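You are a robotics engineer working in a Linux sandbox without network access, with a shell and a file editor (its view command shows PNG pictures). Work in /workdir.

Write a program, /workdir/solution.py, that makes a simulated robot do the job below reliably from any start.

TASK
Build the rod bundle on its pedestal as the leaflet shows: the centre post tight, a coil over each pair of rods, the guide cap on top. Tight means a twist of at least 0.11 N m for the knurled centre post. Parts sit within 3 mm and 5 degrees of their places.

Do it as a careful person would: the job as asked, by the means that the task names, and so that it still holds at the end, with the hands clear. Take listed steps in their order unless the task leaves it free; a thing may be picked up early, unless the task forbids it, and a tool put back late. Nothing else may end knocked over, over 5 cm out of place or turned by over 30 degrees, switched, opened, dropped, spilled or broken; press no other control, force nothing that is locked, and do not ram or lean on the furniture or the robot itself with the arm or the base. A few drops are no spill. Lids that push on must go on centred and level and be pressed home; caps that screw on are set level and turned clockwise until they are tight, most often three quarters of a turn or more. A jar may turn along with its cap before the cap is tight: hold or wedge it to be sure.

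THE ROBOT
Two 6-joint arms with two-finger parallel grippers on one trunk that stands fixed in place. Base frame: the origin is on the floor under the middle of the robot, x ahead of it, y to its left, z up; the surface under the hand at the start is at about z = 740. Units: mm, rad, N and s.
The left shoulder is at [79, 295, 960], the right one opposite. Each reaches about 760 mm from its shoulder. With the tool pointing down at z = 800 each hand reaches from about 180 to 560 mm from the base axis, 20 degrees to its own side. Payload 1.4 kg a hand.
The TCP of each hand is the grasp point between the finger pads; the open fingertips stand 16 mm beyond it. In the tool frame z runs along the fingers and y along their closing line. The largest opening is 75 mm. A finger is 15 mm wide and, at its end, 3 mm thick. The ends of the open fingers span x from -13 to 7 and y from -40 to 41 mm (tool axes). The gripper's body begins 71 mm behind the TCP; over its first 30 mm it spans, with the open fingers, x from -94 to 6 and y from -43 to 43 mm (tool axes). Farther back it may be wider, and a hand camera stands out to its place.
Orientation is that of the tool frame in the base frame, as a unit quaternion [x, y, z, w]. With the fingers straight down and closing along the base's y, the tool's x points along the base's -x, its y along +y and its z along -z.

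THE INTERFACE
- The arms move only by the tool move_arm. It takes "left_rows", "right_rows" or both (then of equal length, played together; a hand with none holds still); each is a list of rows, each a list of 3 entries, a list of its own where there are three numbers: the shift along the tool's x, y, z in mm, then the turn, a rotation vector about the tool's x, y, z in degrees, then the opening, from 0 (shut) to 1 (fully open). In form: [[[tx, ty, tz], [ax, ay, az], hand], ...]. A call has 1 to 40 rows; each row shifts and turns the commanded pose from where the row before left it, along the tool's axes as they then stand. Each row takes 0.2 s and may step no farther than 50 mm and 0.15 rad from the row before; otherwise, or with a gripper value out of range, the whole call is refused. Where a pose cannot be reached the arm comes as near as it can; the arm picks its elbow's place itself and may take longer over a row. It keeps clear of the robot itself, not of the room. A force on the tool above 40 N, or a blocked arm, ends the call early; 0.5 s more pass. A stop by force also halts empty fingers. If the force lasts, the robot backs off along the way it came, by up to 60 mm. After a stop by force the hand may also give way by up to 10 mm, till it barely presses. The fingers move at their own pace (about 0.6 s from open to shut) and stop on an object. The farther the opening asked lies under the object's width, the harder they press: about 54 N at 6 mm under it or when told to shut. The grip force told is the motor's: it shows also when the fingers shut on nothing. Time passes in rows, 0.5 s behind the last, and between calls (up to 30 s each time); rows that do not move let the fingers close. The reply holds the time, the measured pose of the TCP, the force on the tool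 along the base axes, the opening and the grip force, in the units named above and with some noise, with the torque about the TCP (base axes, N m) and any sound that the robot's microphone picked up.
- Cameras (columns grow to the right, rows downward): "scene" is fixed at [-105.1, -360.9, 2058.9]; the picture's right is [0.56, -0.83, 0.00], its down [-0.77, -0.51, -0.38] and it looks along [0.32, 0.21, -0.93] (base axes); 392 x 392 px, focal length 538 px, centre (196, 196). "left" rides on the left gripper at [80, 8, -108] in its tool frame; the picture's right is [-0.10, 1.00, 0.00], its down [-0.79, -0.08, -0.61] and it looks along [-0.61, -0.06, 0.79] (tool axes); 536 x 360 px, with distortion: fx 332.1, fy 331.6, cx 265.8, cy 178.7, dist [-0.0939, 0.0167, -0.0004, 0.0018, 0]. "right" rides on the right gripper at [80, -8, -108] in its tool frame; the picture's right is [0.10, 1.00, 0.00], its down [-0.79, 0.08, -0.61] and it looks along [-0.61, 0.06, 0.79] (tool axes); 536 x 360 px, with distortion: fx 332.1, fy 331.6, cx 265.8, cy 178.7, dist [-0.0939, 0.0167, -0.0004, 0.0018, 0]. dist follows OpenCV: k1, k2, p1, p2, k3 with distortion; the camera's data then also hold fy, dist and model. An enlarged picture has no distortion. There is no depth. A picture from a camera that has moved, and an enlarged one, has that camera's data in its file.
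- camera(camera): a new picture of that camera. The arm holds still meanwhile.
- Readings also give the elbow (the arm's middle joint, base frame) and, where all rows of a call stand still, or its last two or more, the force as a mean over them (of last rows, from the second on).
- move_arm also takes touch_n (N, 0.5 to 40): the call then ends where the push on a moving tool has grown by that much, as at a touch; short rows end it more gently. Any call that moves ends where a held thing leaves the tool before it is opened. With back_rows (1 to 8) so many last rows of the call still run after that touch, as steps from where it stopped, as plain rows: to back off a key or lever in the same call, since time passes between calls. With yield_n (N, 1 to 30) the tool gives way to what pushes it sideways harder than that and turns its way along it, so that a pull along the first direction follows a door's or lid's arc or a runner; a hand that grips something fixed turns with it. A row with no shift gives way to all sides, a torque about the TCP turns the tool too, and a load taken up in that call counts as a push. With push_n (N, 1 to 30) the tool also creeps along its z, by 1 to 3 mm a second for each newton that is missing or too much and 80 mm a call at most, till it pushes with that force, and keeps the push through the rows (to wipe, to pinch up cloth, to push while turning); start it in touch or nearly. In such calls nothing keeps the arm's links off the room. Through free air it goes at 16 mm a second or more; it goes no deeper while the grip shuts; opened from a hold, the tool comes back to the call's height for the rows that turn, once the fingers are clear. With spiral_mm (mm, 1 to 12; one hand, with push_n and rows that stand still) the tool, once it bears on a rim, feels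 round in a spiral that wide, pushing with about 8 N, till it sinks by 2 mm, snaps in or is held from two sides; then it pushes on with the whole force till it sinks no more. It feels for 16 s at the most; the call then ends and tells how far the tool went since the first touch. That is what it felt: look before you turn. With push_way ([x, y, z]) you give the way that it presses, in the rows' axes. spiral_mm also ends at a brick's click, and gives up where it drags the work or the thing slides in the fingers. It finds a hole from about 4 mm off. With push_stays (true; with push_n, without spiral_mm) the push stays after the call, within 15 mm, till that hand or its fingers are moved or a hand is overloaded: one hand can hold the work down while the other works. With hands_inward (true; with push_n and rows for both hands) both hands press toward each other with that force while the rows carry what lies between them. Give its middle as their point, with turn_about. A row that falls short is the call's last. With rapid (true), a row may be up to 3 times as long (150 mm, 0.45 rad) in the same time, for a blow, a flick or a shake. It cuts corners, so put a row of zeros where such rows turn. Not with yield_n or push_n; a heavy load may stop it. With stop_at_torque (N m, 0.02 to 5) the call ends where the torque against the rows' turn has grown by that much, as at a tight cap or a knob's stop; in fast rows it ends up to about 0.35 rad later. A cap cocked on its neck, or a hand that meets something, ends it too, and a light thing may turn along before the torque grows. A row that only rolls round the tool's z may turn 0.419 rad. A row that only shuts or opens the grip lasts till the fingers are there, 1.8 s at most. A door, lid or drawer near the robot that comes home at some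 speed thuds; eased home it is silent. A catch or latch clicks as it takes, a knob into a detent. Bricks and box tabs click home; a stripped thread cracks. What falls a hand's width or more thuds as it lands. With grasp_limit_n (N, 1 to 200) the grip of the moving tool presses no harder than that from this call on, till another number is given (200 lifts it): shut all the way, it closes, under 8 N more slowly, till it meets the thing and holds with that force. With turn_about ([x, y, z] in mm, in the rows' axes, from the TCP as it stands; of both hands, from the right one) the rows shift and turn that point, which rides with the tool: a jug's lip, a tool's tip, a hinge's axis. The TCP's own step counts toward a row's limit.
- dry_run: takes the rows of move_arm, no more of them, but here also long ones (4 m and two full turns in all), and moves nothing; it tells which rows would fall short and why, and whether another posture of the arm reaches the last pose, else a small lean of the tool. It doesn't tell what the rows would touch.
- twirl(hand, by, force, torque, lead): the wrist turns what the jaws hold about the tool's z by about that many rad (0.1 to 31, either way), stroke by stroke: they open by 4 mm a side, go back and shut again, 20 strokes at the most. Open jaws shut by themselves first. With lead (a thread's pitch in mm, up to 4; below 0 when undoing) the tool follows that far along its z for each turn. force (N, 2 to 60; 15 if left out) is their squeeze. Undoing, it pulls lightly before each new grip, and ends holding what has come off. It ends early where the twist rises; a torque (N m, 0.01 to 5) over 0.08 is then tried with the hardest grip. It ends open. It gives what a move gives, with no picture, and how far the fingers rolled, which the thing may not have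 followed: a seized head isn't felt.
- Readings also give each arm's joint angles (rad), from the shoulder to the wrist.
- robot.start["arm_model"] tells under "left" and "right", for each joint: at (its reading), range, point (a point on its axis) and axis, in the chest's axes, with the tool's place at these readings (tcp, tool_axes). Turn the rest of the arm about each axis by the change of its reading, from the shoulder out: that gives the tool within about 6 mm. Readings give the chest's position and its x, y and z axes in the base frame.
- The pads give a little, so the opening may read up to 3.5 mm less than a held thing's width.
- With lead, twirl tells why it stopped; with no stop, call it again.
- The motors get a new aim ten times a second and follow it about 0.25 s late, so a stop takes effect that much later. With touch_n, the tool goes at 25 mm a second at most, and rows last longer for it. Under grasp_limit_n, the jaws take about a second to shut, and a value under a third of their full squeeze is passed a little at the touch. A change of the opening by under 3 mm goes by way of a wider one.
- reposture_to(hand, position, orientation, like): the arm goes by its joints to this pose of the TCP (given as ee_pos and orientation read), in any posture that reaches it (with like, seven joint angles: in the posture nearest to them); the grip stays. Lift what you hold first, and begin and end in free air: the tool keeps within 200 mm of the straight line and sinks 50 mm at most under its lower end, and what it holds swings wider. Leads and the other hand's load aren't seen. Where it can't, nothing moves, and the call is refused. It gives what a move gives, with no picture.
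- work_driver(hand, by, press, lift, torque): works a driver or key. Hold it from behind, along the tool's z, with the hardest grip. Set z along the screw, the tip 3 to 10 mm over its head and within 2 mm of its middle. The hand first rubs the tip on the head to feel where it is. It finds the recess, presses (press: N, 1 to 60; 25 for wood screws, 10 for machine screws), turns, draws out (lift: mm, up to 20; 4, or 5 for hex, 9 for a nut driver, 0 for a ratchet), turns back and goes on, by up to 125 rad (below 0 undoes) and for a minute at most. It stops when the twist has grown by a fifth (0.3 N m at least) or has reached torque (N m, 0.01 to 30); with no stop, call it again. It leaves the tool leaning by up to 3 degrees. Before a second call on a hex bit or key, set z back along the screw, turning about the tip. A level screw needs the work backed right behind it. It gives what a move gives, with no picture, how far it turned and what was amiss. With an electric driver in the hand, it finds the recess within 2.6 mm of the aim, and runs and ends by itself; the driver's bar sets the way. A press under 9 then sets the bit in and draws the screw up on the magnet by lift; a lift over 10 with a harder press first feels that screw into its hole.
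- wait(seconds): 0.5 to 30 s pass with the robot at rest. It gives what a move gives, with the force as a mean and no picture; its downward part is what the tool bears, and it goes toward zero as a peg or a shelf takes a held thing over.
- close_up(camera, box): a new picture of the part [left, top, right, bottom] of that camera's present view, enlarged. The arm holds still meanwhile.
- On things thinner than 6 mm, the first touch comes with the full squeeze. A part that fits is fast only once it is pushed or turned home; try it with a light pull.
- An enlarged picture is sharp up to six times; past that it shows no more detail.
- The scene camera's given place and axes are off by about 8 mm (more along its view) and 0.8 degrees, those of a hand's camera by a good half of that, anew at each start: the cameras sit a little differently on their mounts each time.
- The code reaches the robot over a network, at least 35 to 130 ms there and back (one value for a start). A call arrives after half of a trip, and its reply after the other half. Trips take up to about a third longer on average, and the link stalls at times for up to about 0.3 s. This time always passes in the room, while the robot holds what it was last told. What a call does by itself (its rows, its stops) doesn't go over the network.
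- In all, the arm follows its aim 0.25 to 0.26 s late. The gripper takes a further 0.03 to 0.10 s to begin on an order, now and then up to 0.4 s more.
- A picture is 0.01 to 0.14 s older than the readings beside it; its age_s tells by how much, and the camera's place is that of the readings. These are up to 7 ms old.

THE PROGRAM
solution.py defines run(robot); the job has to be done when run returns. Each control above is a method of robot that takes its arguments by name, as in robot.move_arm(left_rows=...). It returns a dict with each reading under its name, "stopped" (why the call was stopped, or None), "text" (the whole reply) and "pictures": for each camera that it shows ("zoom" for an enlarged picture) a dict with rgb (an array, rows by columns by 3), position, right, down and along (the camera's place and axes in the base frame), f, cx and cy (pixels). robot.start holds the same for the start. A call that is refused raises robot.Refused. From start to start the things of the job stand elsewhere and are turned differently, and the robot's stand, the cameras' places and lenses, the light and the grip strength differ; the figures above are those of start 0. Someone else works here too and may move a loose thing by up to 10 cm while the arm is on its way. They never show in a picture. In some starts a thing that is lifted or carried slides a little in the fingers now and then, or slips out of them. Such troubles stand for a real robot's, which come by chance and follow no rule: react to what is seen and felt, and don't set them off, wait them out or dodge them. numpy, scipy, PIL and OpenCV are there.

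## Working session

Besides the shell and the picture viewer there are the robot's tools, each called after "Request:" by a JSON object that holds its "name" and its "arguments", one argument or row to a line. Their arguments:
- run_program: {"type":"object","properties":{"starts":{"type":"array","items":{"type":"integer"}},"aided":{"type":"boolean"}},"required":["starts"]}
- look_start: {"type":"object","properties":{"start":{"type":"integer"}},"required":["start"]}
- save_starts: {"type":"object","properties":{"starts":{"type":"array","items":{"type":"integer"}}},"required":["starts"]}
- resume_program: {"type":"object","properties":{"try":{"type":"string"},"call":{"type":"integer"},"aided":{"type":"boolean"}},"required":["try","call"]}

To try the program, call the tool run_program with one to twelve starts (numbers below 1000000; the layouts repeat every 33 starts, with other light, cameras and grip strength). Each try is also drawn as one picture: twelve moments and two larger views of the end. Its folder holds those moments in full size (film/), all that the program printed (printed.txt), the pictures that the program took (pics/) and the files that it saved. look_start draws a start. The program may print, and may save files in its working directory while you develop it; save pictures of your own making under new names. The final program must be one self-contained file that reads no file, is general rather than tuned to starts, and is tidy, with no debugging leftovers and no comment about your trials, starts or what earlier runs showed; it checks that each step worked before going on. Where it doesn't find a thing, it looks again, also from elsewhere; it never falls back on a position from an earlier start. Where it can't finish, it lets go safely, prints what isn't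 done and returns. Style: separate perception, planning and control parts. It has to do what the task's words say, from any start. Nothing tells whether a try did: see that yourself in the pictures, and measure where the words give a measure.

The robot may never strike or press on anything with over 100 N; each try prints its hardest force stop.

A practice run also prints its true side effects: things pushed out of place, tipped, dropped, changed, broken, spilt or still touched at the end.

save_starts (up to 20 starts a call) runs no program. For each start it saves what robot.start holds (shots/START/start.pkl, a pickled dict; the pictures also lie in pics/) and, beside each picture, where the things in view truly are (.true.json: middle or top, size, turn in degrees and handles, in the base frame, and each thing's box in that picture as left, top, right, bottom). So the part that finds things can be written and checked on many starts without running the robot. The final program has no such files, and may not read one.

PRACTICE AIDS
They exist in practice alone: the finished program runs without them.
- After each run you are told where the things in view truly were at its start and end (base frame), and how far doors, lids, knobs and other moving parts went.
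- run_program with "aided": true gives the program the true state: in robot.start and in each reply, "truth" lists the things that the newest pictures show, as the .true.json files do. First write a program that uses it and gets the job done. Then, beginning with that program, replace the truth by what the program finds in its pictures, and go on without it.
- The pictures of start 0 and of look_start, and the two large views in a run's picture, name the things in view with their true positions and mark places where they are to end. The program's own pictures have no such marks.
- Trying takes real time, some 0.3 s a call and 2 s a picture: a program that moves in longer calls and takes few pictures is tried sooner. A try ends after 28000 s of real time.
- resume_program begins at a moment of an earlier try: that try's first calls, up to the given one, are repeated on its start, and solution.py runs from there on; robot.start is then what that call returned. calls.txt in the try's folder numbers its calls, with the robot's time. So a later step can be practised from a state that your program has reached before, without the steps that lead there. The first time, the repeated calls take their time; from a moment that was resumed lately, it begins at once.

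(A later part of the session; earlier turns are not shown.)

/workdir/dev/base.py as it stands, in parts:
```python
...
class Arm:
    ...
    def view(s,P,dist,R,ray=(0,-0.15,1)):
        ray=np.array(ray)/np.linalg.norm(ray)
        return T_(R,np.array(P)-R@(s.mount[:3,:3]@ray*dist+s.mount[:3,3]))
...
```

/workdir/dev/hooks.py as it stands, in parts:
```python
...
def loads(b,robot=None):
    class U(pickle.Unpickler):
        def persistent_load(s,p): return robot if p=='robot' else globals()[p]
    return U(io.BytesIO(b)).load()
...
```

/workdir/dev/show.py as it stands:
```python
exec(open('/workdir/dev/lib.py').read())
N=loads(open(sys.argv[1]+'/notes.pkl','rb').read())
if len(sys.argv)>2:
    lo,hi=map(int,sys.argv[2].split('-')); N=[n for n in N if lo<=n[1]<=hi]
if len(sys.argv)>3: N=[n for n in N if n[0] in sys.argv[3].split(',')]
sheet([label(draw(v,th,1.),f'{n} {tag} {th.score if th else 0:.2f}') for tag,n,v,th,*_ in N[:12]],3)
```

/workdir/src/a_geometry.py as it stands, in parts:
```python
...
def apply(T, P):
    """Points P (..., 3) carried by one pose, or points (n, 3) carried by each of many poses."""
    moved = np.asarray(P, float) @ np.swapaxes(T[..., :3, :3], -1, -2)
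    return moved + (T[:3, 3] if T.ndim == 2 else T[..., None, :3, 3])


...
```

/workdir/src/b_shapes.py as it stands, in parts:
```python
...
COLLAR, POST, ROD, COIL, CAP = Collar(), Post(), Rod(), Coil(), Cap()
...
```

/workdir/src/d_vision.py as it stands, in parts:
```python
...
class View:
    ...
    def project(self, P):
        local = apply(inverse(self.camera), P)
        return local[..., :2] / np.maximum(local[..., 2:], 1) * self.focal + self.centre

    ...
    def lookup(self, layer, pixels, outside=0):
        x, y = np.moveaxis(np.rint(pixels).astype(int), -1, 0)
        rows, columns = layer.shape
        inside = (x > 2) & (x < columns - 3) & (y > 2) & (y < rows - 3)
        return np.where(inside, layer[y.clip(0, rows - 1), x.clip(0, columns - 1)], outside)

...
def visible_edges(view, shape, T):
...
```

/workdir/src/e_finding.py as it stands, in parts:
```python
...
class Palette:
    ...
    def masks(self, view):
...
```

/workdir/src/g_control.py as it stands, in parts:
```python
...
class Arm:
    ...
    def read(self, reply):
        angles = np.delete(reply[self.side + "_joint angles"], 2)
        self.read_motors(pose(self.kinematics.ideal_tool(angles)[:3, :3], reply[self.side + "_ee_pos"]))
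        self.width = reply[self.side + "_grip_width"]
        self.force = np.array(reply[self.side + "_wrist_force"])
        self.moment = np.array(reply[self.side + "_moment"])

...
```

Request:
{"name": "run_program", "arguments": {
  "starts": [84,91,71],
  "aided": true
}}

```text
start 84: the program ran to its end; ended at 891 s after 466 calls; force stops 0; side effects: none; picture: runs/030_start84/film.png
truly, at the start (base frame, mm): rod collar middle [480.0, -264.0, 780.0], turned -169.0 degrees; blue-tipped rod middle [416.0, 254.0, 810.0], turned -86.0 degrees; blue-tipped rod middle [419.0, 216.0, 810.0], turned -86.0 degrees; blue-tipped rod middle [421.0, 178.0, 810.0], turned -86.0 degrees; blue-tipped rod middle [424.0, 140.0, 810.0], turned -86.0 degrees; blue-tipped rod middle [460.0, 257.0, 810.0], turned -86.0 degrees; blue-tipped rod middle [463.0, 219.0, 810.0], turned -86.0 degrees; blue-tipped rod middle [465.0, 181.0, 810.0], turned -86.0 degrees; blue-tipped rod middle [468.0, 143.0, 810.0], turned -86.0 degrees; tied copper coil middle [530.0, 94.0, 750.0], turned 130.0 degrees; tied copper coil middle [676.0, 248.0, 757.0], turned 180.0 degrees; tied copper coil middle [376.0, 459.0, 757.0], turned 46.0 degrees; tied copper coil middle [467.0, 323.0, 750.0], turned -90.0 degrees; guide cap middle [281.0, -239.0, 757.0], turned -56.0 degrees; knurled centre post middle [303.0, -19.0, 772.0], turned 95.0 degrees; rod board middle [414.0, 197.0, 753.0], turned -86.0 degrees
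truly, at the end (base frame, mm): rod collar middle [430.0, -10.0, 805.0], turned -91.0 degrees; blue-tipped rod middle [459.0, -1.0, 846.0], turned -99.0 degrees; blue-tipped rod middle [440.0, 18.0, 846.0], turned -130.0 degrees; blue-tipped rod middle [420.0, -39.0, 846.0], turned -29.0 degrees; blue-tipped rod middle [458.0, -21.0, 846.0], turned -75.0 degrees; blue-tipped rod middle [402.0, 0.0, 846.0], turned -177.0 degrees; blue-tipped rod middle [421.0, 18.0, 846.0], turned -13.0 degrees; blue-tipped rod middle [402.0, -20.0, 846.0], turned -57.0 degrees; blue-tipped rod middle [439.0, -39.0, 846.0], turned -41.0 degrees; tied copper coil middle [429.0, 20.0, 823.0], turned -94.0 degrees; tied copper coil middle [430.0, -37.0, 823.0], turned 91.0 degrees; tied copper coil middle [460.0, -11.0, 823.0], turned -1.0 degrees; tied copper coil middle [400.0, -8.0, 823.0], turned -1.0 degrees; guide cap middle [430.0, -12.0, 907.0], turned -91.0 degrees; knurled centre post middle [430.0, -10.0, 858.0], turned 2.0 degrees; rod board middle [414.0, 197.0, 753.0], turned -86.0 degrees
.  -0.1 -0.3 -0.3] 0.72 True
[447 854s] confirm: coil [430.  -41.6 822.3] tilt 0.7 sc 0.97/67 [-1.2  0.8 -0.3  0.1  0.1  3.3] 0.47 True
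[447 854s] confirm: coil [429.2  15.2 823. ] tilt 0.5 sc 1.00/14 [ 1.2  1.6 -0.2 -0.2  0.1 -3. ] 1.66 True
[447 854s] confirm: coil [400.1 -12.4 822.6] tilt 0.4 sc 1.00/30 [ 1.6 -1.1 -0.3  0.2 -0.   0.5] 0.51 True
[447 854s] confirm: cap [430.3 -16.5 906.7] tilt 0.5 sc 0.92/163 [ 0.4 -1.2 -0.2 -0.1 -0.1 -0.1] 0.22 True
[450 862s] see: pedestal [430.  -13.7 755.7] tilt 0.3 sc 0.99/67 [-0.   0.4 -0.3  0.2  0.1 -0. ]
[450 862s] see: collar [430.4 -15.1 804.2] tilt 0.3 sc 0.98/109 [ 0.4 -0.9 -1.2 -0.8 -0.3  0. ]
[450 862s] confirm: coil [459.6 -15.6 822.8] tilt 0.4 sc 1.00/29 [ 1.2 -0.4 -0.  -0.3 -0.2 -0.2] 0.69 True
[450 862s] confirm: coil [430.  -41.6 822.3] tilt 0.7 sc 0.00/0 [-1.2  0.8 -0.3  0.1  0.1  3.3] 0.51 True
[450 862s] confirm: coil [429.2  15.4 822.9] tilt 0.5 sc 0.83/57 [ 1.4  1.6 -0.3  0.1  0.1 -2.8] 0.57 True
[450 862s] confirm: coil [400.  -12.5 822.7] tilt 0.4 sc 0.88/43 [ 1.7 -1.  -0.2  0.2 -0.2  0.5] 0.44 True
[450 862s] confirm: cap [430.5 -16.5 907.1] tilt 0.2 sc 0.93/155 [ 0.6 -1.3  0.2 -0.4 -0.1 -0.1] 0.19 True
[450 862s] final: coil [ 1.2 -0.4 -0. ] -0.23
[451 866s] push: right 2.62 [0. 1. 0.] 1.28 [ 0.2  0.5 -0.8] [-1.   0.  -0.3]
[454 871s] see: pedestal [428.8 -13.7 755.4] tilt 0.2 sc 1.00/56 [-1.3  0.5 -0.6  0.2  0.1 -0. ]
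[454 871s] see: collar [430.  -13.9 805.6] tilt 0.7 sc 0.97/94 [-0.   0.4  0.2 -0.1 -0.5 -0. ]
[454 871s] see: coil [429.5 -42.1 822.8] tilt 0.6 sc 0.98/43 [ 0.5 -0.5  0.4 -0.1 -0.  -0.2]
[459 877s] pushed: [-0.2 -0.3 -0.5] [-4.5 -2.7  1.9]
[463 884s] see: pedestal [430.  -15.1 755.9] tilt 0.3 sc 0.97/109 [-0.1 -0.9 -0.1 -0.1 -0.3 -0. ]
[463 884s] see: collar [430.1 -13.5 805.3] tilt 0.7 sc 0.93/94 [ 0.1  0.7 -0.   0.1 -0.1 -0. ]
[463 884s] confirm: coil [430.  -41.7 822.7] tilt 0.6 sc 0.78/54 [-1.1  0.8  0.1 -0.1  0.   1.9] 0.78 True
[465 887s] see: pedestal [430.2 -14.5 756.3] tilt 0.1 sc 1.00/101 [ 0.2 -0.3  0.3 -0.1 -0.  -0.1]
[465 887s] see: collar [430.2 -14.  805.6] tilt 0.7 sc 0.96/100 [ 0.2  0.2  0.2  0.  -0.3 -0. ]
[465 887s] confirm: coil [430.1 -41.2 822.6] tilt 0.6 sc 0.78/53 [-1.6  0.9 -0.   0.   0.1  1.9] 0.63 True
[465 887s] final: coil [-1.6  0.9 -0. ] 1.92
[465 887s] final: coil [ 1.4  1.6 -0. ] -2.80
[465 887s] final: coil [ 1.7 -1.  -0. ] 0.52
[465 887s] final: cap [ 0.6 -1.3  0. ] -0.12
BUILT
real 1465 sim 890.6 calls 466 {'move_arm': 1155, 'close_up': 120}

start 91: the program ran to its end; ended at 829 s after 479 calls; force stops 0; side effects: none; picture: runs/030_start91/film.png
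truly, at the start (base frame, mm): rod collar middle [384.0, -221.0, 772.0], turned -10.0 degrees; blue-tipped rod middle [519.0, 206.0, 810.0], turned -86.0 degrees; blue-tipped rod middle [521.0, 168.0, 810.0], turned -86.0 degrees; blue-tipped rod middle [524.0, 130.0, 810.0], turned -86.0 degrees; blue-tipped rod middle [527.0, 92.0, 810.0], turned -86.0 degrees; blue-tipped rod middle [562.0, 209.0, 810.0], turned -86.0 degrees; blue-tipped rod middle [565.0, 171.0, 810.0], turned -86.0 degrees; blue-tipped rod middle [568.0, 133.0, 810.0], turned -86.0 degrees; blue-tipped rod middle [570.0, 95.0, 810.0], turned -86.0 degrees; tied copper coil middle [360.0, 265.0, 757.0], turned -105.0 degrees; tied copper coil middle [583.0, 382.0, 757.0], turned 74.0 degrees; tied copper coil middle [388.0, 16.0, 757.0], turned 18.0 degrees; tied copper coil middle [438.0, 100.0, 765.0], turned 97.0 degrees; guide cap middle [580.0, -331.0, 765.0], turned 140.0 degrees; knurled centre post middle [485.0, -399.0, 780.0], turned -100.0 degrees; setting pedestal middle [530.0, -60.0, 761.0], turned -90.0 degrees
truly, at the end (base frame, mm): rod collar middle [530.0, -60.0, 805.0], turned 0.0 degrees; blue-tipped rod middle [559.0, -50.0, 846.0], turned -123.0 degrees; blue-tipped rod middle [520.0, -88.0, 846.0], turned -124.0 degrees; blue-tipped rod middle [540.0, -88.0, 846.0], turned -77.0 degrees; blue-tipped rod middle [558.0, -70.0, 846.0], turned -79.0 degrees; blue-tipped rod middle [540.0, -32.0, 846.0], turned -56.0 degrees; blue-tipped rod middle [502.0, -69.0, 846.0], turned -57.0 degrees; blue-tipped rod middle [502.0, -50.0, 846.0], turned -147.0 degrees; blue-tipped rod middle [521.0, -31.0, 846.0], turned -128.0 degrees; tied copper coil middle [529.0, -33.0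, 823.0], turned -94.0 degrees; tied copper coil middle [501.0, -58.0, 823.0], turned 0.0 degrees; tied copper coil middle [558.0, -59.0, 823.0], turned 2.0 degrees; tied copper coil middle [528.0, -88.0, 823.0], turned 88.0 degrees; guide cap middle [531.0, -60.0, 907.0], turned 179.0 degrees; knurled centre post middle [530.0, -60.0, 858.0], turned -90.0 degrees; collar board middle [545.0, -302.0, 749.0], turned -86.0 degrees
0.1 -0.1  0.3 -0.1] 1.31 True
[473 813s] see: pedestal [537.1 -64.2 756.2] tilt 0.3 sc 1.00/75 [ 0.5  0.9  0.2 -0.3 -0.1  0. ]
[473 813s] see: collar [536.1 -64.  804.9] tilt 0.8 sc 0.95/96 [-0.6  1.  -0.4  0.3  0.3  0. ]
[473 813s] confirm: coil [565.4 -65.1 823.1] tilt 0.5 sc 0.86/37 [ 0.4  0.9  0.1 -0.1  0.   2.4] 0.96 True
[473 813s] confirm: coil [535.  -92.9 822.5] tilt 0.2 sc 0.91/62 [-0.6 -0.8 -0.2  0.  -0.4 -0. ] 0.61 True
[473 813s] confirm: coil [536.2 -37.5 822.7] tilt 0.7 sc 0.00/0 [-0.7  1.2 -0.4 -0.2 -0.  -1.7] 1.15 True
[473 813s] confirm: coil [507.5 -63.1 822.7] tilt 0.5 sc 1.00/27 [ 0.8 -1.2 -0.1  0.1  0.1  1.2] 0.59 True
[473 813s] confirm: cap [537.8 -65.5 906.7] tilt 0.5 sc 0.93/213 [ 1.4  0.5 -0.1 -0.  -0.  -0.4] 0.38 True
[476 821s] see: pedestal [536.4 -65.  756.4] tilt 0.3 sc 1.00/90 [-0.2 -0.1  0.4  0.3 -0.1 -0.1]
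[476 821s] see: collar [536.7 -65.7 804.6] tilt 0.5 sc 0.99/99 [ 0.  -0.7 -0.8 -0.8 -0.2 -0. ]
[476 821s] confirm: coil [565.4 -65.1 823.1] tilt 0.5 sc 0.00/0 [ 0.4  0.9  0.1 -0.1  0.   2.4] 0.98 True
[476 821s] confirm: coil [535.  -92.9 822.5] tilt 0.2 sc 0.00/0 [-0.6 -0.8 -0.2  0.  -0.4 -0. ] 0.64 True
[476 821s] confirm: coil [535.9 -37.6 822.8] tilt 0.5 sc 0.85/58 [-0.9  1.6 -0.3 -0.1  0.2 -2.6] 0.54 True
[476 821s] confirm: coil [507.4 -63.1 822.6] tilt 0.6 sc 0.81/30 [ 0.9 -1.2 -0.1  0.   0.1  1.2] 0.50 True
[476 821s] confirm: cap [538.  -65.6 907.2] tilt 0.3 sc 0.93/114 [ 1.7  0.4  0.3 -0.3  0.  -0.3] 0.26 True
[478 825s] see: pedestal [537.2 -64.5 756. ] tilt 0.4 sc 0.96/107 [ 0.5  0.5  0.   0.2 -0.3 -0.1]
[478 825s] see: collar [536.2 -66.  804.8] tilt 0.2 sc 0.92/95 [-0.4 -1.  -0.5 -0.7  0.2  0. ]
[478 825s] confirm: coil [565.4 -64.9 823. ] tilt 0.2 sc 1.00/38 [ 0.4  1.1  0.  -0.3  0.2  3.1] 0.61 True
[478 825s] confirm: coil [535.  -92.9 822.5] tilt 0.2 sc 0.00/0 [-0.6 -0.8 -0.2  0.  -0.4 -0. ] 0.64 True
[478 825s] confirm: coil [535.9 -37.6 822.9] tilt 0.5 sc 0.88/60 [-0.9  1.6 -0.2 -0.2  0.2 -2.7] 0.43 True
[478 825s] confirm: coil [507.5 -63.2 822.7] tilt 0.4 sc 0.94/17 [ 0.8 -1.1 -0.1  0.2  0.2  1.1] 0.52 True
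[478 825s] confirm: cap [538.  -65.5 907.3] tilt 0.3 sc 1.00/68 [ 1.6  0.4  0.5 -0.2  0.  -0.3] 0.32 True
[478 825s] final: coil [0.4 1.1 0. ] 3.07
[478 825s] final: coil [-0.6 -0.8 -0. ] -0.02
[478 825s] final: coil [-0.9  1.6 -0. ] -2.71
[478 825s] final: coil [ 0.9 -1.2 -0. ] 1.17
[478 825s] final: cap [1.6 0.4 0. ] -0.27
BUILT
real 1327 sim 828.5 calls 479 {'move_arm': 1104, 'close_up': 117}

start 71: the program ran to its end; ended at 244 s after 147 calls; force stops 0; side effects: none; picture: runs/030_start71/film.png
truly, at the start (base frame, mm): rod collar middle [382.0, -282.0, 780.0], turned -118.0 degrees; blue-tipped rod middle [467.0, 169.0, 810.0], turned -79.0 degrees; blue-tipped rod middle [474.0, 131.0, 810.0], turned -79.0 degrees; blue-tipped rod middle [482.0, 94.0, 810.0], turned -79.0 degrees; blue-tipped rod middle [489.0, 57.0, 810.0], turned -79.0 degrees; blue-tipped rod middle [510.0, 177.0, 810.0], turned -79.0 degrees; blue-tipped rod middle [517.0, 140.0, 810.0], turned -79.0 degrees; blue-tipped rod middle [525.0, 103.0, 810.0], turned -79.0 degrees; blue-tipped rod middle [532.0, 66.0, 810.0], turned -79.0 degrees; tied copper coil middle [406.0, 272.0, 757.0], turned 107.0 degrees; tied copper coil middle [344.0, -158.0, 757.0], turned 74.0 degrees; tied copper coil middle [599.0, 407.0, 757.0], turned 61.0 degrees; tied copper coil middle [299.0, -1.0, 757.0], turned -163.0 degrees; guide cap middle [576.0, -474.0, 757.0], turned -93.0 degrees; knurled centre post middle [529.0, -269.0, 780.0], turned -103.0 degrees; rod board middle [472.0, 112.0, 753.0], turned -79.0 degrees
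truly, at the end (base frame, mm): rod collar middle [480.0, -110.0, 805.0], turned -90.0 degrees; blue-tipped rod middle [467.0, 169.0, 810.0], turned -79.0 degrees; blue-tipped rod middle [474.0, 131.0, 810.0], turned -79.0 degrees; blue-tipped rod middle [482.0, 94.0, 810.0], turned -79.0 degrees; blue-tipped rod middle [489.0, 57.0, 810.0], turned -79.0 degrees; blue-tipped rod middle [510.0, 177.0, 810.0], turned -79.0 degrees; blue-tipped rod middle [517.0, 140.0, 810.0], turned -79.0 degrees; blue-tipped rod middle [525.0, 103.0, 810.0], turned -79.0 degrees; blue-tipped rod middle [532.0, 66.0, 810.0], turned -79.0 degrees; tied copper coil middle [406.0, 272.0, 757.0], turned 107.0 degrees; tied copper coil middle [343.0, -158.0, 757.0], turned 74.0 degrees; tied copper coil middle [599.0, 407.0, 757.0], turned 61.0 degrees; tied copper coil middle [299.0, -1.0, 757.0], turned -163.0 degrees; knurled centre post middle [380.0, -154.0, 783.0], turned -61.0 degrees; setting pedestal middle [480.0, -110.0, 761.0], turned -90.0 degrees; collar board middle [451.0, -308.0, 749.0], turned -90.0 degrees
478.6 -110.2  755.1] tilt 0.2 sc 1.00/67 [-0.2  0.6 -0.9 -0.2  0.1  0.1]
[123 194s] see: collar [ 478.8 -110.7  805.1] tilt 0.7 sc 0.90/213 [ 0.3 -0.  -0.4  0.5  0.2 -0.7]
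[123 194s] confirm: post [ 478.1 -110.6  863.2] tilt 0.4 sc 0.63/71 [-0.4  0.3  0.2  0.1  0.8 -0. ] 0.54 True
[123 194s] stroke: right 24
Setback: the fingers missed the post
[129 208s] see: pedestal [ 479.1 -110.4  755.7] tilt 0.2 sc 1.00/69 [ 0.2  0.4 -0.3 -0.2 -0.   0. ]
[129 208s] see: collar [ 478.9 -110.7  805. ] tilt 0.7 sc 0.91/215 [ 0.4  0.  -0.5  0.5  0.2 -0.6]
[129 208s] confirm: post [ 478.  -110.5  863.1] tilt 0.3 sc 0.73/82 [-0.4  0.4  0.1  0.   0.6  0. ] 0.54 True
[129 208s] stroke: right 22
Setback: the fingers missed the post
[137 223s] see: pedestal [ 478.9 -110.3  755.9] tilt 0.2 sc 1.00/81 [ 0.1  0.5 -0.1 -0.2  0.2 -0. ]
[137 223s] see: collar [ 479.  -110.9  805.2] tilt 0.9 sc 0.86/196 [ 0.5 -0.2 -0.3  0.1 -0.4 -0.6]
[137 223s] confirm: post [ 478.2 -110.5  864.4] tilt 0.1 sc 0.45/49 [-0.1  0.4  1.4 -0.1  0.6  0. ] 0.54 True
[139 226s] see: pedestal [ 478.7 -110.3  756.2] tilt 0.2 sc 1.00/69 [-0.   0.5  0.2  0.   0.2  0. ]
[139 226s] see: collar [ 479.  -111.   805.3] tilt 0.7 sc 0.79/185 [ 0.5 -0.3 -0.2 -0.3 -0.3 -0.5]
[139 226s] confirm: post [ 478.  -110.6  862.9] tilt 0.5 sc 0.51/57 [-0.6  0.4 -0.1  0.1  0.8 -0. ] 0.54 True
[141 232s] see: pedestal [ 478.3 -110.6  754.5] tilt 0.2 sc 1.00/49 [-0.5  0.2 -1.5 -0.1  0.1 -0.1]
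[141 232s] see: collar [ 479.3 -110.7  805.4] tilt 0.5 sc 0.84/205 [ 0.8  0.  -0.1  0.2  0.2 -0.4]
[141 232s] confirm: post [ 478.4 -111.   862. ] tilt 0.7 sc 0.38/42 [-0.2  0.  -1.   0.3  1.  -0. ] 0.54 True
[143 235s] see: pedestal [ 478.4 -109.3  755.1] tilt 0.1 sc 1.00/65 [-0.4  1.5 -0.9 -0.1  0.   0.2]
[143 235s] see: collar [ 479.  -110.7  805. ] tilt 0.7 sc 0.88/205 [ 0.5  0.  -0.5  0.5  0.2 -0.6]
[143 235s] confirm: post [ 477.1 -110.3  862.7] tilt 0.3 sc 0.67/77 [-1.1  0.6 -0.3  0.   0.3  0. ] 0.54 True
[143 235s] stroke: right 26
Setback: the fingers missed the post
Traceback (most recent call last):
  File "solution.py", line 2798, in run
    rest(job)
    ~~~~^^^^^
  File "solution.py", line 2788, in rest
    job.persist(job.screw_on if shape is POST else job.fit,seat); checkpoint(job)
    ~~~~~~~~~~~^^^^^^^^^^^^^^^^^^^^^^^^^^^^^^^^^^^^^^^^^^^^^^^^^
  File "solution.py", line 2669, in persist
    raise Unfinished(reason)
<run_path>.Unfinished: the fingers missed the post
real 322 sim 244.3 calls 147 {'move_arm': 240, 'close_up': 46}
```

```bash
cd /workdir; grep -v " see: \| tip: \|stock" runs/030_start71/printed.txt | cut -c1-190 | head -70; python dev/show.py runs/030_start71 76-143 held,confirm,above
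```

```text
[12 16s] fingers: 1.00 [-0.2 -3.9 -1. ]
[24 32s] fingers: 1.00 [ 5.  -1.7 -2.6]
[38 54s] calibrated: right 12 pedestal [ 485.2 -120.2  756. ] tilt 0.0 sc 0.98/0
[53 71s] calibrated: left 19 pedestal [ 478.8 -110.8  756. ] tilt 0.0 sc 0.97/0
checkpoint 53
[56 79s] inspect: collar [ 381.  -282.8  779.6] tilt 0.7 sc 0.86/248
[56 79s] inspect: collar [ 381.  -282.8  779.6] tilt 0.7 sc 0.86/248
[56 79s] inspect: collar [ 381.  -282.8  779.6] tilt 0.7 sc 0.86/248
[56 79s] grasp: right cost 2.4 w 24/48 pitch 10 h 13 collar [ 381.  -282.8  779.6] tilt 0.7 sc 0.86/265
[58 82s] above: collar [ 381.3 -282.5  779.5] tilt 0.5 sc 0.87/239 [ 0.1  0.4 -0.1  0.1  0.2 -0. ]
[62 86s] closed: 1.72 23.20 [-0.1 -0.   1.7 -0.3 -0.1 -0.1]
[64 89s] place: collar [ 478.8 -110.8  806. ] 0 0.81
[66 94s] held: collar [ 477.  -108.4  840.8] tilt 0.8 sc 0.86/196 [ 0.7 -0.1  0.4  0.1 -0.  -0. ]
[67 96s] peck: [ 2.5 -2.1 -1.1] [-2.4  0.   1.2]
[68 96s] held: collar [ 483.2 -112.5  813.8] tilt 0.4 sc 0.86/196 [ 0.  -0.   0.   0.1 -0.2  0.1]
[68 96s] miss: [ 4.1 -2.3  0. ] 0.36 True False
[69 98s] peck: [-0.6 -0.5 -8.8] [ 3.4  1.2 -1.4]
[70 99s] sink: [-0.6 -0.5 -0.1] 0.00 [3.8 1.8 1.4]
[74 103s] confirm: collar [ 478.5 -110.7  805.5] tilt 0.5 sc 0.88/238 [-0.3  0.1 -0.   0.2 -0.5  0.2] 0.17 True
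checkpoint 74
[76 108s] inspect: post [ 527.7 -268.1  778. ] tilt 0.4 sc 0.87/95
[76 108s] inspect: post [ 527.9 -265.9  774.7] tilt 1.1 sc 0.90/98
[76 108s] grasp: right cost 2.6 w 22/46 pitch 10 h 17 post [ 527.9 -265.9  774.7] tilt 1.1 sc 0.90/95
[78 111s] above: post [ 530.4 -268.3  776.4] tilt 0.5 sc 0.95/104 [ 2.2 -2.   1.7  0.8  0.4 -0. ]
[81 114s] closed: 1.78 21.10 [ 1.4 -0.5 -0.4  0.   0.1  0.3]
[83 116s] place: post [ 478.3 -110.8  831. ] 0 1.48
[85 121s] held: post [ 480.1 -108.7  897.5] tilt 1.0 sc 0.94/64 [ 0.3  0.  -0.9 -0.2  0.3  0.2]
[86 123s] peck: [-2.4  0.2 -3.1] [-4.4 -1.4  2.1]
[87 124s] more: [-2.5  0.2 -3.8] [3.5 2.  7. ]
[91 127s] confirm: post [ 478.1 -110.6  863.6] tilt 0.4 sc 0.43/46 [-0.   0.2  0.6 -0.1  0.1  0. ] 0.54 True
[93 130s] confirm: post [ 478.4 -111.2  864.4] tilt 0.4 sc 0.51/57 [ 0.2 -0.2  1.4  0.2  0.3  0. ] 0.54 True
[95 135s] confirm: post [ 477.9 -110.8  863.2] tilt 0.2 sc 0.65/75 [-0.4  0.1  0.2 -0.   0.3  0. ] 0.54 True
[95 135s] stroke: right 32
Setback: the fingers missed the post
[101 151s] confirm: post [ 477.2 -110.6  863.5] tilt 0.4 sc 0.66/75 [-0.9  0.3  0.5 -0.1  0.1  0. ] 0.54 True
[101 151s] stroke: right 30
Setback: the fingers missed the post
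[107 165s] confirm: post [ 477.8 -110.7  863.5] tilt 0.3 sc 0.69/77 [-0.6  0.2  0.5  0.1  0.6 -0. ] 0.54 True
[107 165s] stroke: right 28
Setback: the fingers missed the post
[115 179s] confirm: post [ 478.1 -110.7  863.1] tilt 0.4 sc 0.62/70 [-0.4  0.2  0.1  0.   0.8  0. ] 0.54 True
[115 179s] stroke: right 26
Setback: the fingers missed the post
[123 194s] confirm: post [ 478.1 -110.6  863.2] tilt 0.4 sc 0.63/71 [-0.4  0.3  0.2  0.1  0.8 -0. ] 0.54 True
[123 194s] stroke: right 24
Setback: the fingers missed the post
[129 208s] confirm: post [ 478.  -110.5  863.1] tilt 0.3 sc 0.73/82 [-0.4  0.4  0.1  0.   0.6  0. ] 0.54 True
[129 208s] stroke: right 22
Setback: the fingers missed the post
[137 223s] confirm: post [ 478.2 -110.5  864.4] tilt 0.1 sc 0.45/49 [-0.1  0.4  1.4 -0.1  0.6  0. ] 0.54 True
[139 226s] confirm: post [ 478.  -110.6  862.9] tilt 0.5 sc 0.51/57 [-0.6  0.4 -0.1  0.1  0.8 -0. ] 0.54 True
[141 232s] confirm: post [ 478.4 -111.   862. ] tilt 0.7 sc 0.38/42 [-0.2  0.  -1.   0.3  1.  -0. ] 0.54 True
[143 235s] confirm: post [ 477.1 -110.3  862.7] tilt 0.3 sc 0.67/77 [-1.1  0.6 -0.3  0.   0.3  0. ] 0.54 True
[143 235s] stroke: right 26
Setback: the fingers missed the post
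Traceback (most recent call last):
  File "solution.py", line 2798, in run
    rest(job)
    ~~~~^^^^^
  File "solution.py", line 2788, in rest
    job.persist(job.screw_on if shape is POST else job.fit,seat); checkpoint(job)
    ~~~~~~~~~~~^^^^^^^^^^^^^^^^^^^^^^^^^^^^^^^^^^^^^^^^^^^^^^^^^
  File "solution.py", line 2669, in persist
    raise Unfinished(reason)
<run_path>.Unfinished: the fingers missed the post
real 322 sim 244.3 calls 147 {'move_arm': 240, 'close_up': 46}
```

View /workdir/v/a.png

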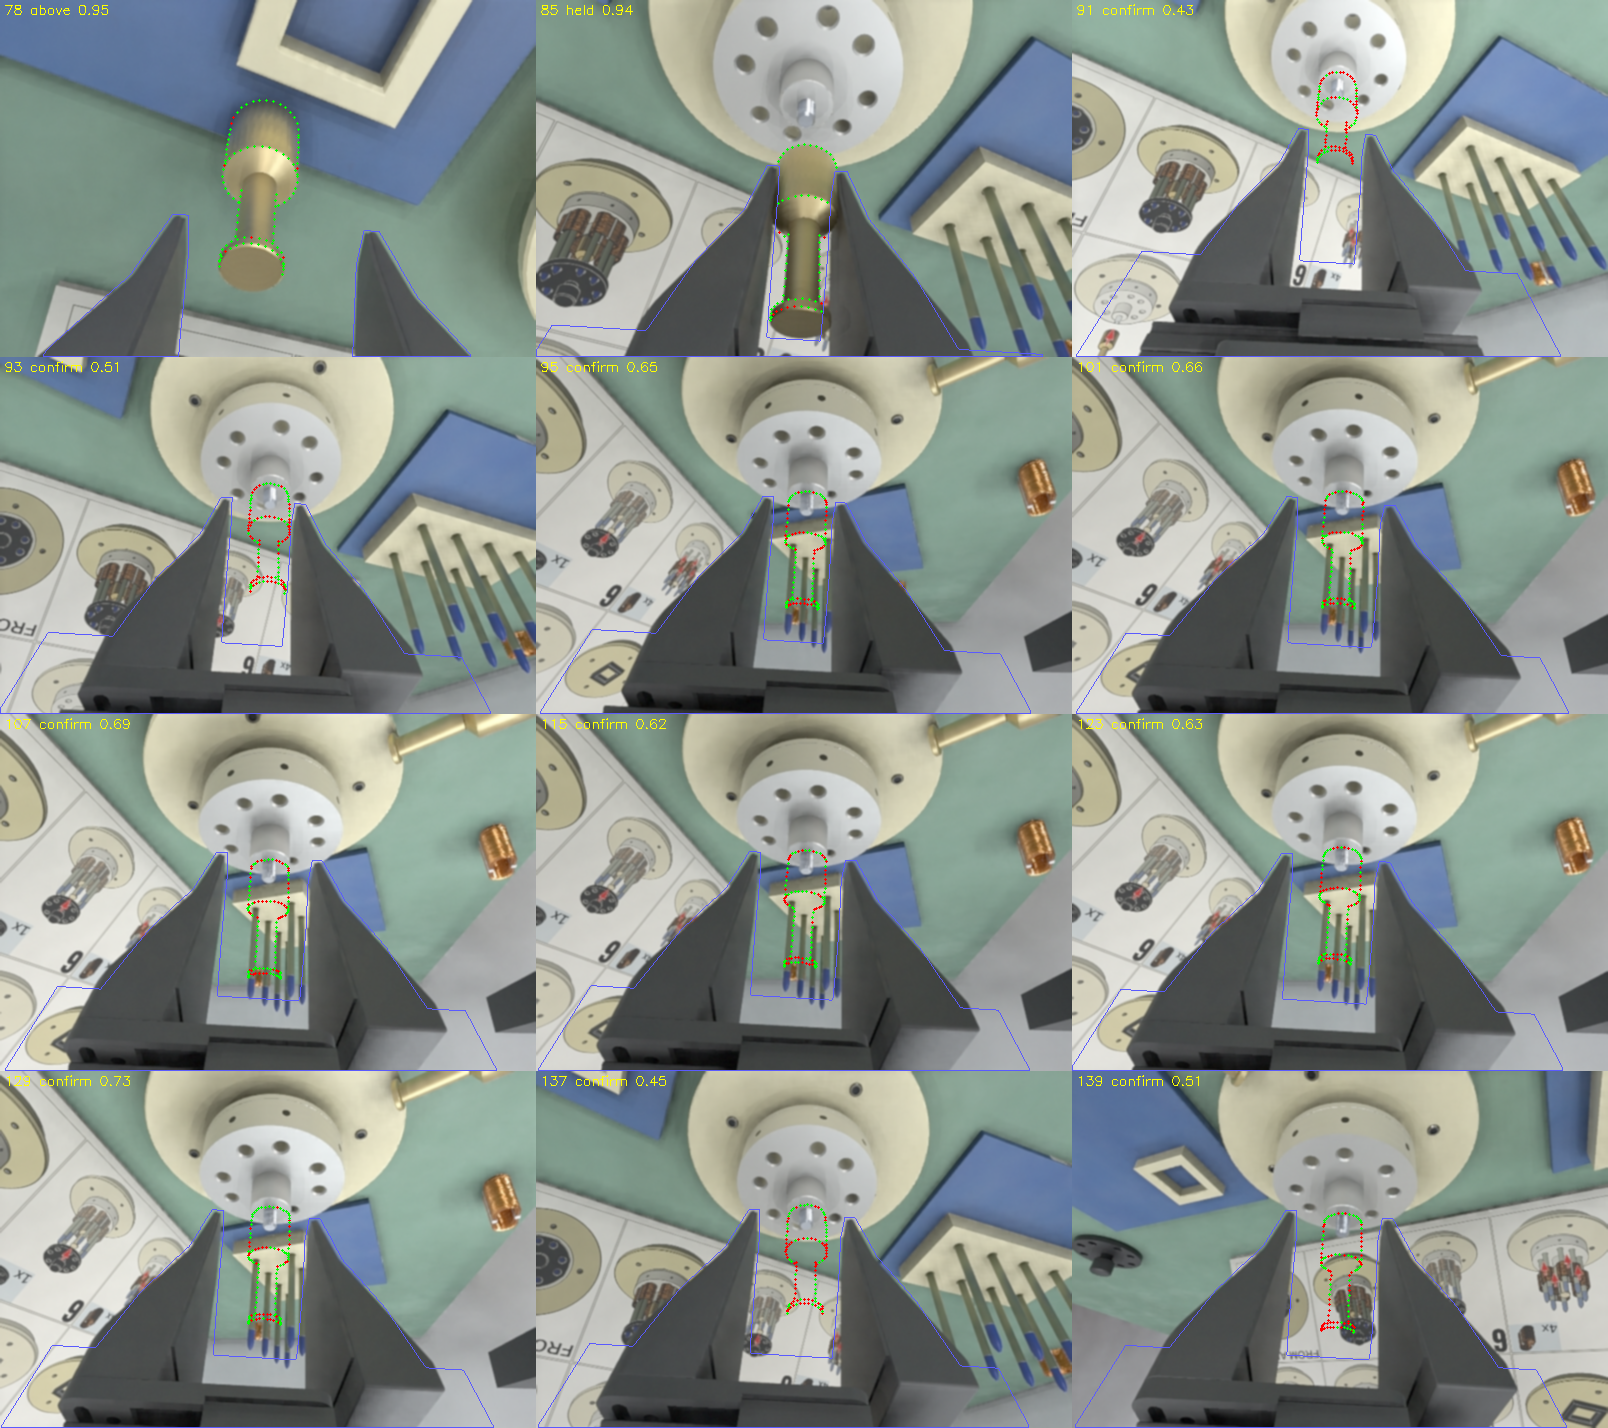

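```bash
cd /workdir; for f in runs/0[12]*/printed.txt runs/030*/printed.txt; do awk -v f=$f '/place: post/{p=1} p&&/peck:|more:|miss:/{print substr(f,6,12), $0} /stroke:|place: (rod|coil|collar)/{p=0}' $f | cut -c1-100; done; echo; for f in runs/02[2-9]*/printed.txt runs/030*/printed.txt; do awk -v f=$f '/place: collar/{p=1} p&&/peck:|more:|sink:/{print substr(f,6,12), $0} /checkpoint/{p=0}' $f | cut -c1-100; done
cat > dev/q6.py <<'EOF'
exec(open('/workdir/dev/lib.py').read())
def note(*a): pass
def colour_share(view, masks, thing):
    edges = visible_edges(view, thing.shape, thing.pose)
    if thing.shape is ROD: edges=edges[(edges[:,2]>ROD.NOSE+1)&(edges[:,2]<ROD.LENGTH-2)]
    if not len(edges): return -1,0
    inner = apply(thing.pose, edges[:, :3] - 1.8 * edges[:, 3:6])
    return view.lookup(masks[thing.shape.colour], view.project(inner)).mean(),len(edges)
from collections import defaultdict
out=defaultdict(list)
for run in ('029_start66','030_start84','030_start91','030_start71','028_start38','027_start58'):
    N=loads(open(f'runs/{run}/notes.pkl','rb').read())
    _,job=loads(open(sorted(glob.glob(f'runs/{run}/job_*.pkl'))[0],'rb').read())
    for tag,n,v,th,*_ in N:
        if tag=='confirm' and th.score>0.55 and th.found>15:
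            arm=min(job.arms,key=lambda a:abs(a.first_view.image.mean()-v.image.mean()))
            s=[colour_share(v,a.palette.masks(v),th) for a in job.arms]
            out[th.shape.name,run[-2:]].append(f'{n}:{th.score:.2f}/{max(s)[0]:.2f}'+(f'({max(s)[1]})' if th.shape is ROD else ''))
for k in sorted(out): print(k,' '.join(out[k][:16]))
EOF
python dev/q6.py
```

```text
026_start18/ [86 135s] peck: [ 0.4  0.4 -8.9] [-2.4 -2.8  2. ]
026_start25/ [83 131s] peck: [ 0.1 -0.8 -1.6] [3.1 1.9 5.4]
026_start25/ [84 132s] more: [ 0.1 -0.8 -2.3] [3.1 0.9 7.6]
026_start25/ [85 132s] miss: [ 2.6 -2.1 -0.4] -0.15
026_start25/ [86 135s] peck: [-0.9  0.2 -5.7] [6.4 3.1 2.9]
027_start58/ [86 137s] peck: [ 2.3 -0.7 -1.4] [2.5 1.2 5.4]
027_start58/ [87 138s] more: [ 2.4 -0.7 -1.4] [3.3 1.4 7.5]
027_start58/ [88 138s] miss: [ 2.6 -1.9 -1. ] 0.31
027_start58/ [89 141s] peck: [ 0.2 -2.2 -0.4] [ 2.5 -0.3  3.4]
027_start58/ [90 141s] miss: [-0.4 -2.2 -1.4] 0.40
027_start58/ [91 143s] peck: [ 1.6  3.3 -0.7] [4.1 1.6 6.9]
027_start58/ [92 143s] miss: [ 1.3  2.8 -0.9] -0.19
027_start58/ [93 146s] peck: [-2.2 -0.6 -1.7] [-6.6 -2.5  1.8]
027_start58/ [94 146s] more: [-2.1 -0.6 -1.6] [4.2 3.5 7.6]
027_start58/ [95 146s] miss: [-2.4 -0.3 -1.3] -0.30
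027_start58/ [96 149s] peck: [ 1.1  0.3 -6.6] [4.1 2.3 3.1]
029_start66/ [87 176s] peck: [-1.4 -1.  -7.6] [0.6 0.  3.8]
030_start71/ [86 123s] peck: [-2.4  0.2 -3.1] [-4.4 -1.4  2.1]
030_start71/ [87 124s] more: [-2.5  0.2 -3.8] [3.5 2.  7. ]
030_start84/ [85 136s] peck: [ 0.1  0.4 -7.3] [4.  4.5 3.7]
030_start91/ [88 139s] peck: [-0.1 -1.9 -2.7] [7.2 3.1 6.3]
030_start91/ [89 140s] more: [-0.  -2.2 -3.2] [4.1 2.6 9.2]
030_start91/ [90 140s] miss: [-0.  -2.2 -0. ] 0.42 True False
030_start91/ [91 142s] peck: [ 3.7 -2.3 -0.7] [2.2 2.  3.9]
030_start91/ [92 142s] miss: [ 3.1 -2.4 -0. ] -0.04 True False
030_start91/ [93 145s] peck: [-0.6  0.8 -1.7] [ 2.3 -0.6  4.6]
030_start91/ [94 145s] more: [-0.2  1.  -1.6] [2.6 1.3 8.1]
030_start91/ [95 145s] miss: [-1.2  2.4 -0. ] -0.20 True False
030_start91/ [96 148s] peck: [ 1.1 -0.1 -4.4] [2.4 2.6 1. ]

026_start18/ [67 105s] peck: [ 4.   2.3 -0.7] [-2.3 -0.6  1. ]
026_start18/ [69 107s] peck: [-1.2  0.1 -6.4] [-0.9 -0.9 -1.6]
026_start18/ [70 108s] sink: [-0.9  0.3  0.7] 0.00 [ 1.  -0.1 -0.4]
026_start25/ [66 100s] peck: [-1.  -0.9 -9.1] [ 1.8  1.5 -0.9]
026_start25/ [67 101s] sink: [-1.1 -1.  -0.8] 0.00 [4.4 1.1 0.6]
027_start58/ [69 104s] peck: [ 0.1  0.6 -7.2] [-1.2 -0.9 -2.8]
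027_start58/ [70 105s] sink: [-0.2  0.3 -0.2] 0.00 [1.6 1.1 0.2]
028_start38/ [66 104s] peck: [ 3.1 -0.5 -0.3] [3.8 2.  2.6]
028_start38/ [68 106s] peck: [-0.6 -0.4 -8.3] [ 4.3  0.8 -0.5]
028_start38/ [69 107s] sink: [-0.2 -0.2  0.8] 0.00 [-0.8 -0.1  1.4]
029_start66/ [68 119s] peck: [ 0.5 -0.2 -7.5] [-1.3 -1.  -2.4]
029_start66/ [69 119s] sink: [ 1.1  0.3 -0.2] 0.00 [1.7 3.  0.2]
030_start71/ [67 96s] peck: [ 2.5 -2.1 -1.1] [-2.4  0.   1.2]
030_start71/ [69 98s] peck: [-0.6 -0.5 -8.8] [ 3.4  1.2 -1.4]
030_start71/ [70 99s] sink: [-0.6 -0.5 -0.1] 0.00 [3.8 1.8 1.4]
030_start84/ [66 107s] peck: [-0.6  1.1 -8.4] [ 2.4  0.6 -2.4]
030_start84/ [67 108s] sink: [-0.7  1.5  0.1] 0.00 [1.8 0.9 2.1]
030_start91/ [69 103s] peck: [ 1.8  1.3 -1.8] [4.2 3.3 2.5]
030_start91/ [71 106s] peck: [ 0.6 -0.  -8.7] [ 1.9  1.5 -2.3]
030_start91/ [72 106s] sink: [ 0.7 -0.  -0.1] 0.00 [4.9 1.5 1.9]
('cap', '66') 399:0.93/0.70 401:0.94/0.72 403:0.93/0.48 406:0.85/0.47
('cap', '84') 443:0.95/0.66 445:0.91/0.66 447:0.92/0.47 450:0.93/0.44
('cap', '91') 457:0.95/0.45 469:0.96/0.39 471:0.84/0.83 473:0.93/0.43 476:0.93/0.52 478:1.00/0.90
('coil', '66') 316:0.99/0.99 335:0.77/0.97 337:0.97/0.95 356:0.84/0.96 376:0.75/0.99 401:0.88/0.93 401:1.00/0.88 401:0.96/0.97 403:0.83/0.96 403:0.96/0.79 403:1.00/0.48 406:0.81/0.91 406:0.97/0.76
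('coil', '84') 342:0.98/0.87 376:1.00/0.95 396:0.90/0.99 419:0.86/0.99 445:0.82/0.92 445:1.00/0.81 445:0.92/0.95 447:1.00/0.91 447:0.97/0.94 447:1.00/0.93 450:1.00/1.00 450:0.83/0.99 450:0.88/0.73 463:0.78/0.99 465:0.78/0.97
('coil', '91') 369:0.98/0.92 371:1.00/0.91 391:0.94/1.00 413:0.97/0.94 432:0.91/0.99 471:0.96/0.96 471:0.85/0.75 471:0.81/0.99 473:0.86/0.93 473:0.91/0.90 473:1.00/0.93 476:0.85/0.96 476:0.81/0.84 478:1.00/0.74 478:0.88/0.97 478:0.94/0.83
('collar', '38') 73:0.81/0.69
('collar', '58') 74:0.83/0.71 183:0.88/0.45
('collar', '66') 73:0.86/0.61 147:0.95/0.45
('collar', '71') 74:0.88/0.71
('collar', '84') 71:0.92/0.67 149:0.92/0.43
('collar', '91') 76:0.87/0.69 183:0.92/0.43
('post', '58') 100:0.94/0.92 181:0.88/0.79
('post', '66') 91:0.81/0.90 145:0.91/0.78
('post', '71') 95:0.65/0.02 101:0.66/0.02 107:0.69/0.01 115:0.62/0.02 123:0.63/0.02 129:0.73/0.02 143:0.67/0.02
('post', '84') 89:0.93/0.82 147:0.88/0.81
('post', '91') 100:0.91/0.93 181:0.89/0.92
('rod', '38') 123:0.85/0.80(10) 180:0.98/0.90(10) 265:0.58/0.44(16) 302:0.95/0.50(16) 428:0.82/0.88(16)
('rod', '58') 266:0.93/0.50(10) 288:0.89/0.64(11) 315:0.81/1.00(16) 330:0.81/0.89(9) 349:0.83/0.81(16) 367:0.82/0.56(9) 385:0.88/0.67(9)
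('rod', '66') 169:0.86/1.00(16) 190:0.88/1.00(16) 208:0.87/1.00(16) 225:0.81/1.00(16) 243:0.88/1.00(16) 262:0.77/1.00(16) 278:0.87/0.94(16) 294:0.81/1.00(16)
('rod', '84') 170:0.84/1.00(16) 186:0.89/1.00(16) 204:0.84/1.00(16) 249:0.90/1.00(16) 267:0.85/1.00(16) 285:0.86/1.00(16) 303:0.81/1.00(16) 321:0.77/0.94(16)
('rod', '91') 212:0.89/0.94(16) 231:0.85/0.75(16) 249:0.95/1.00(8) 269:0.95/0.67(15) 287:0.86/0.73(11) 306:0.86/0.87(15) 326:0.94/0.90(10) 350:0.74/1.00(16)
```

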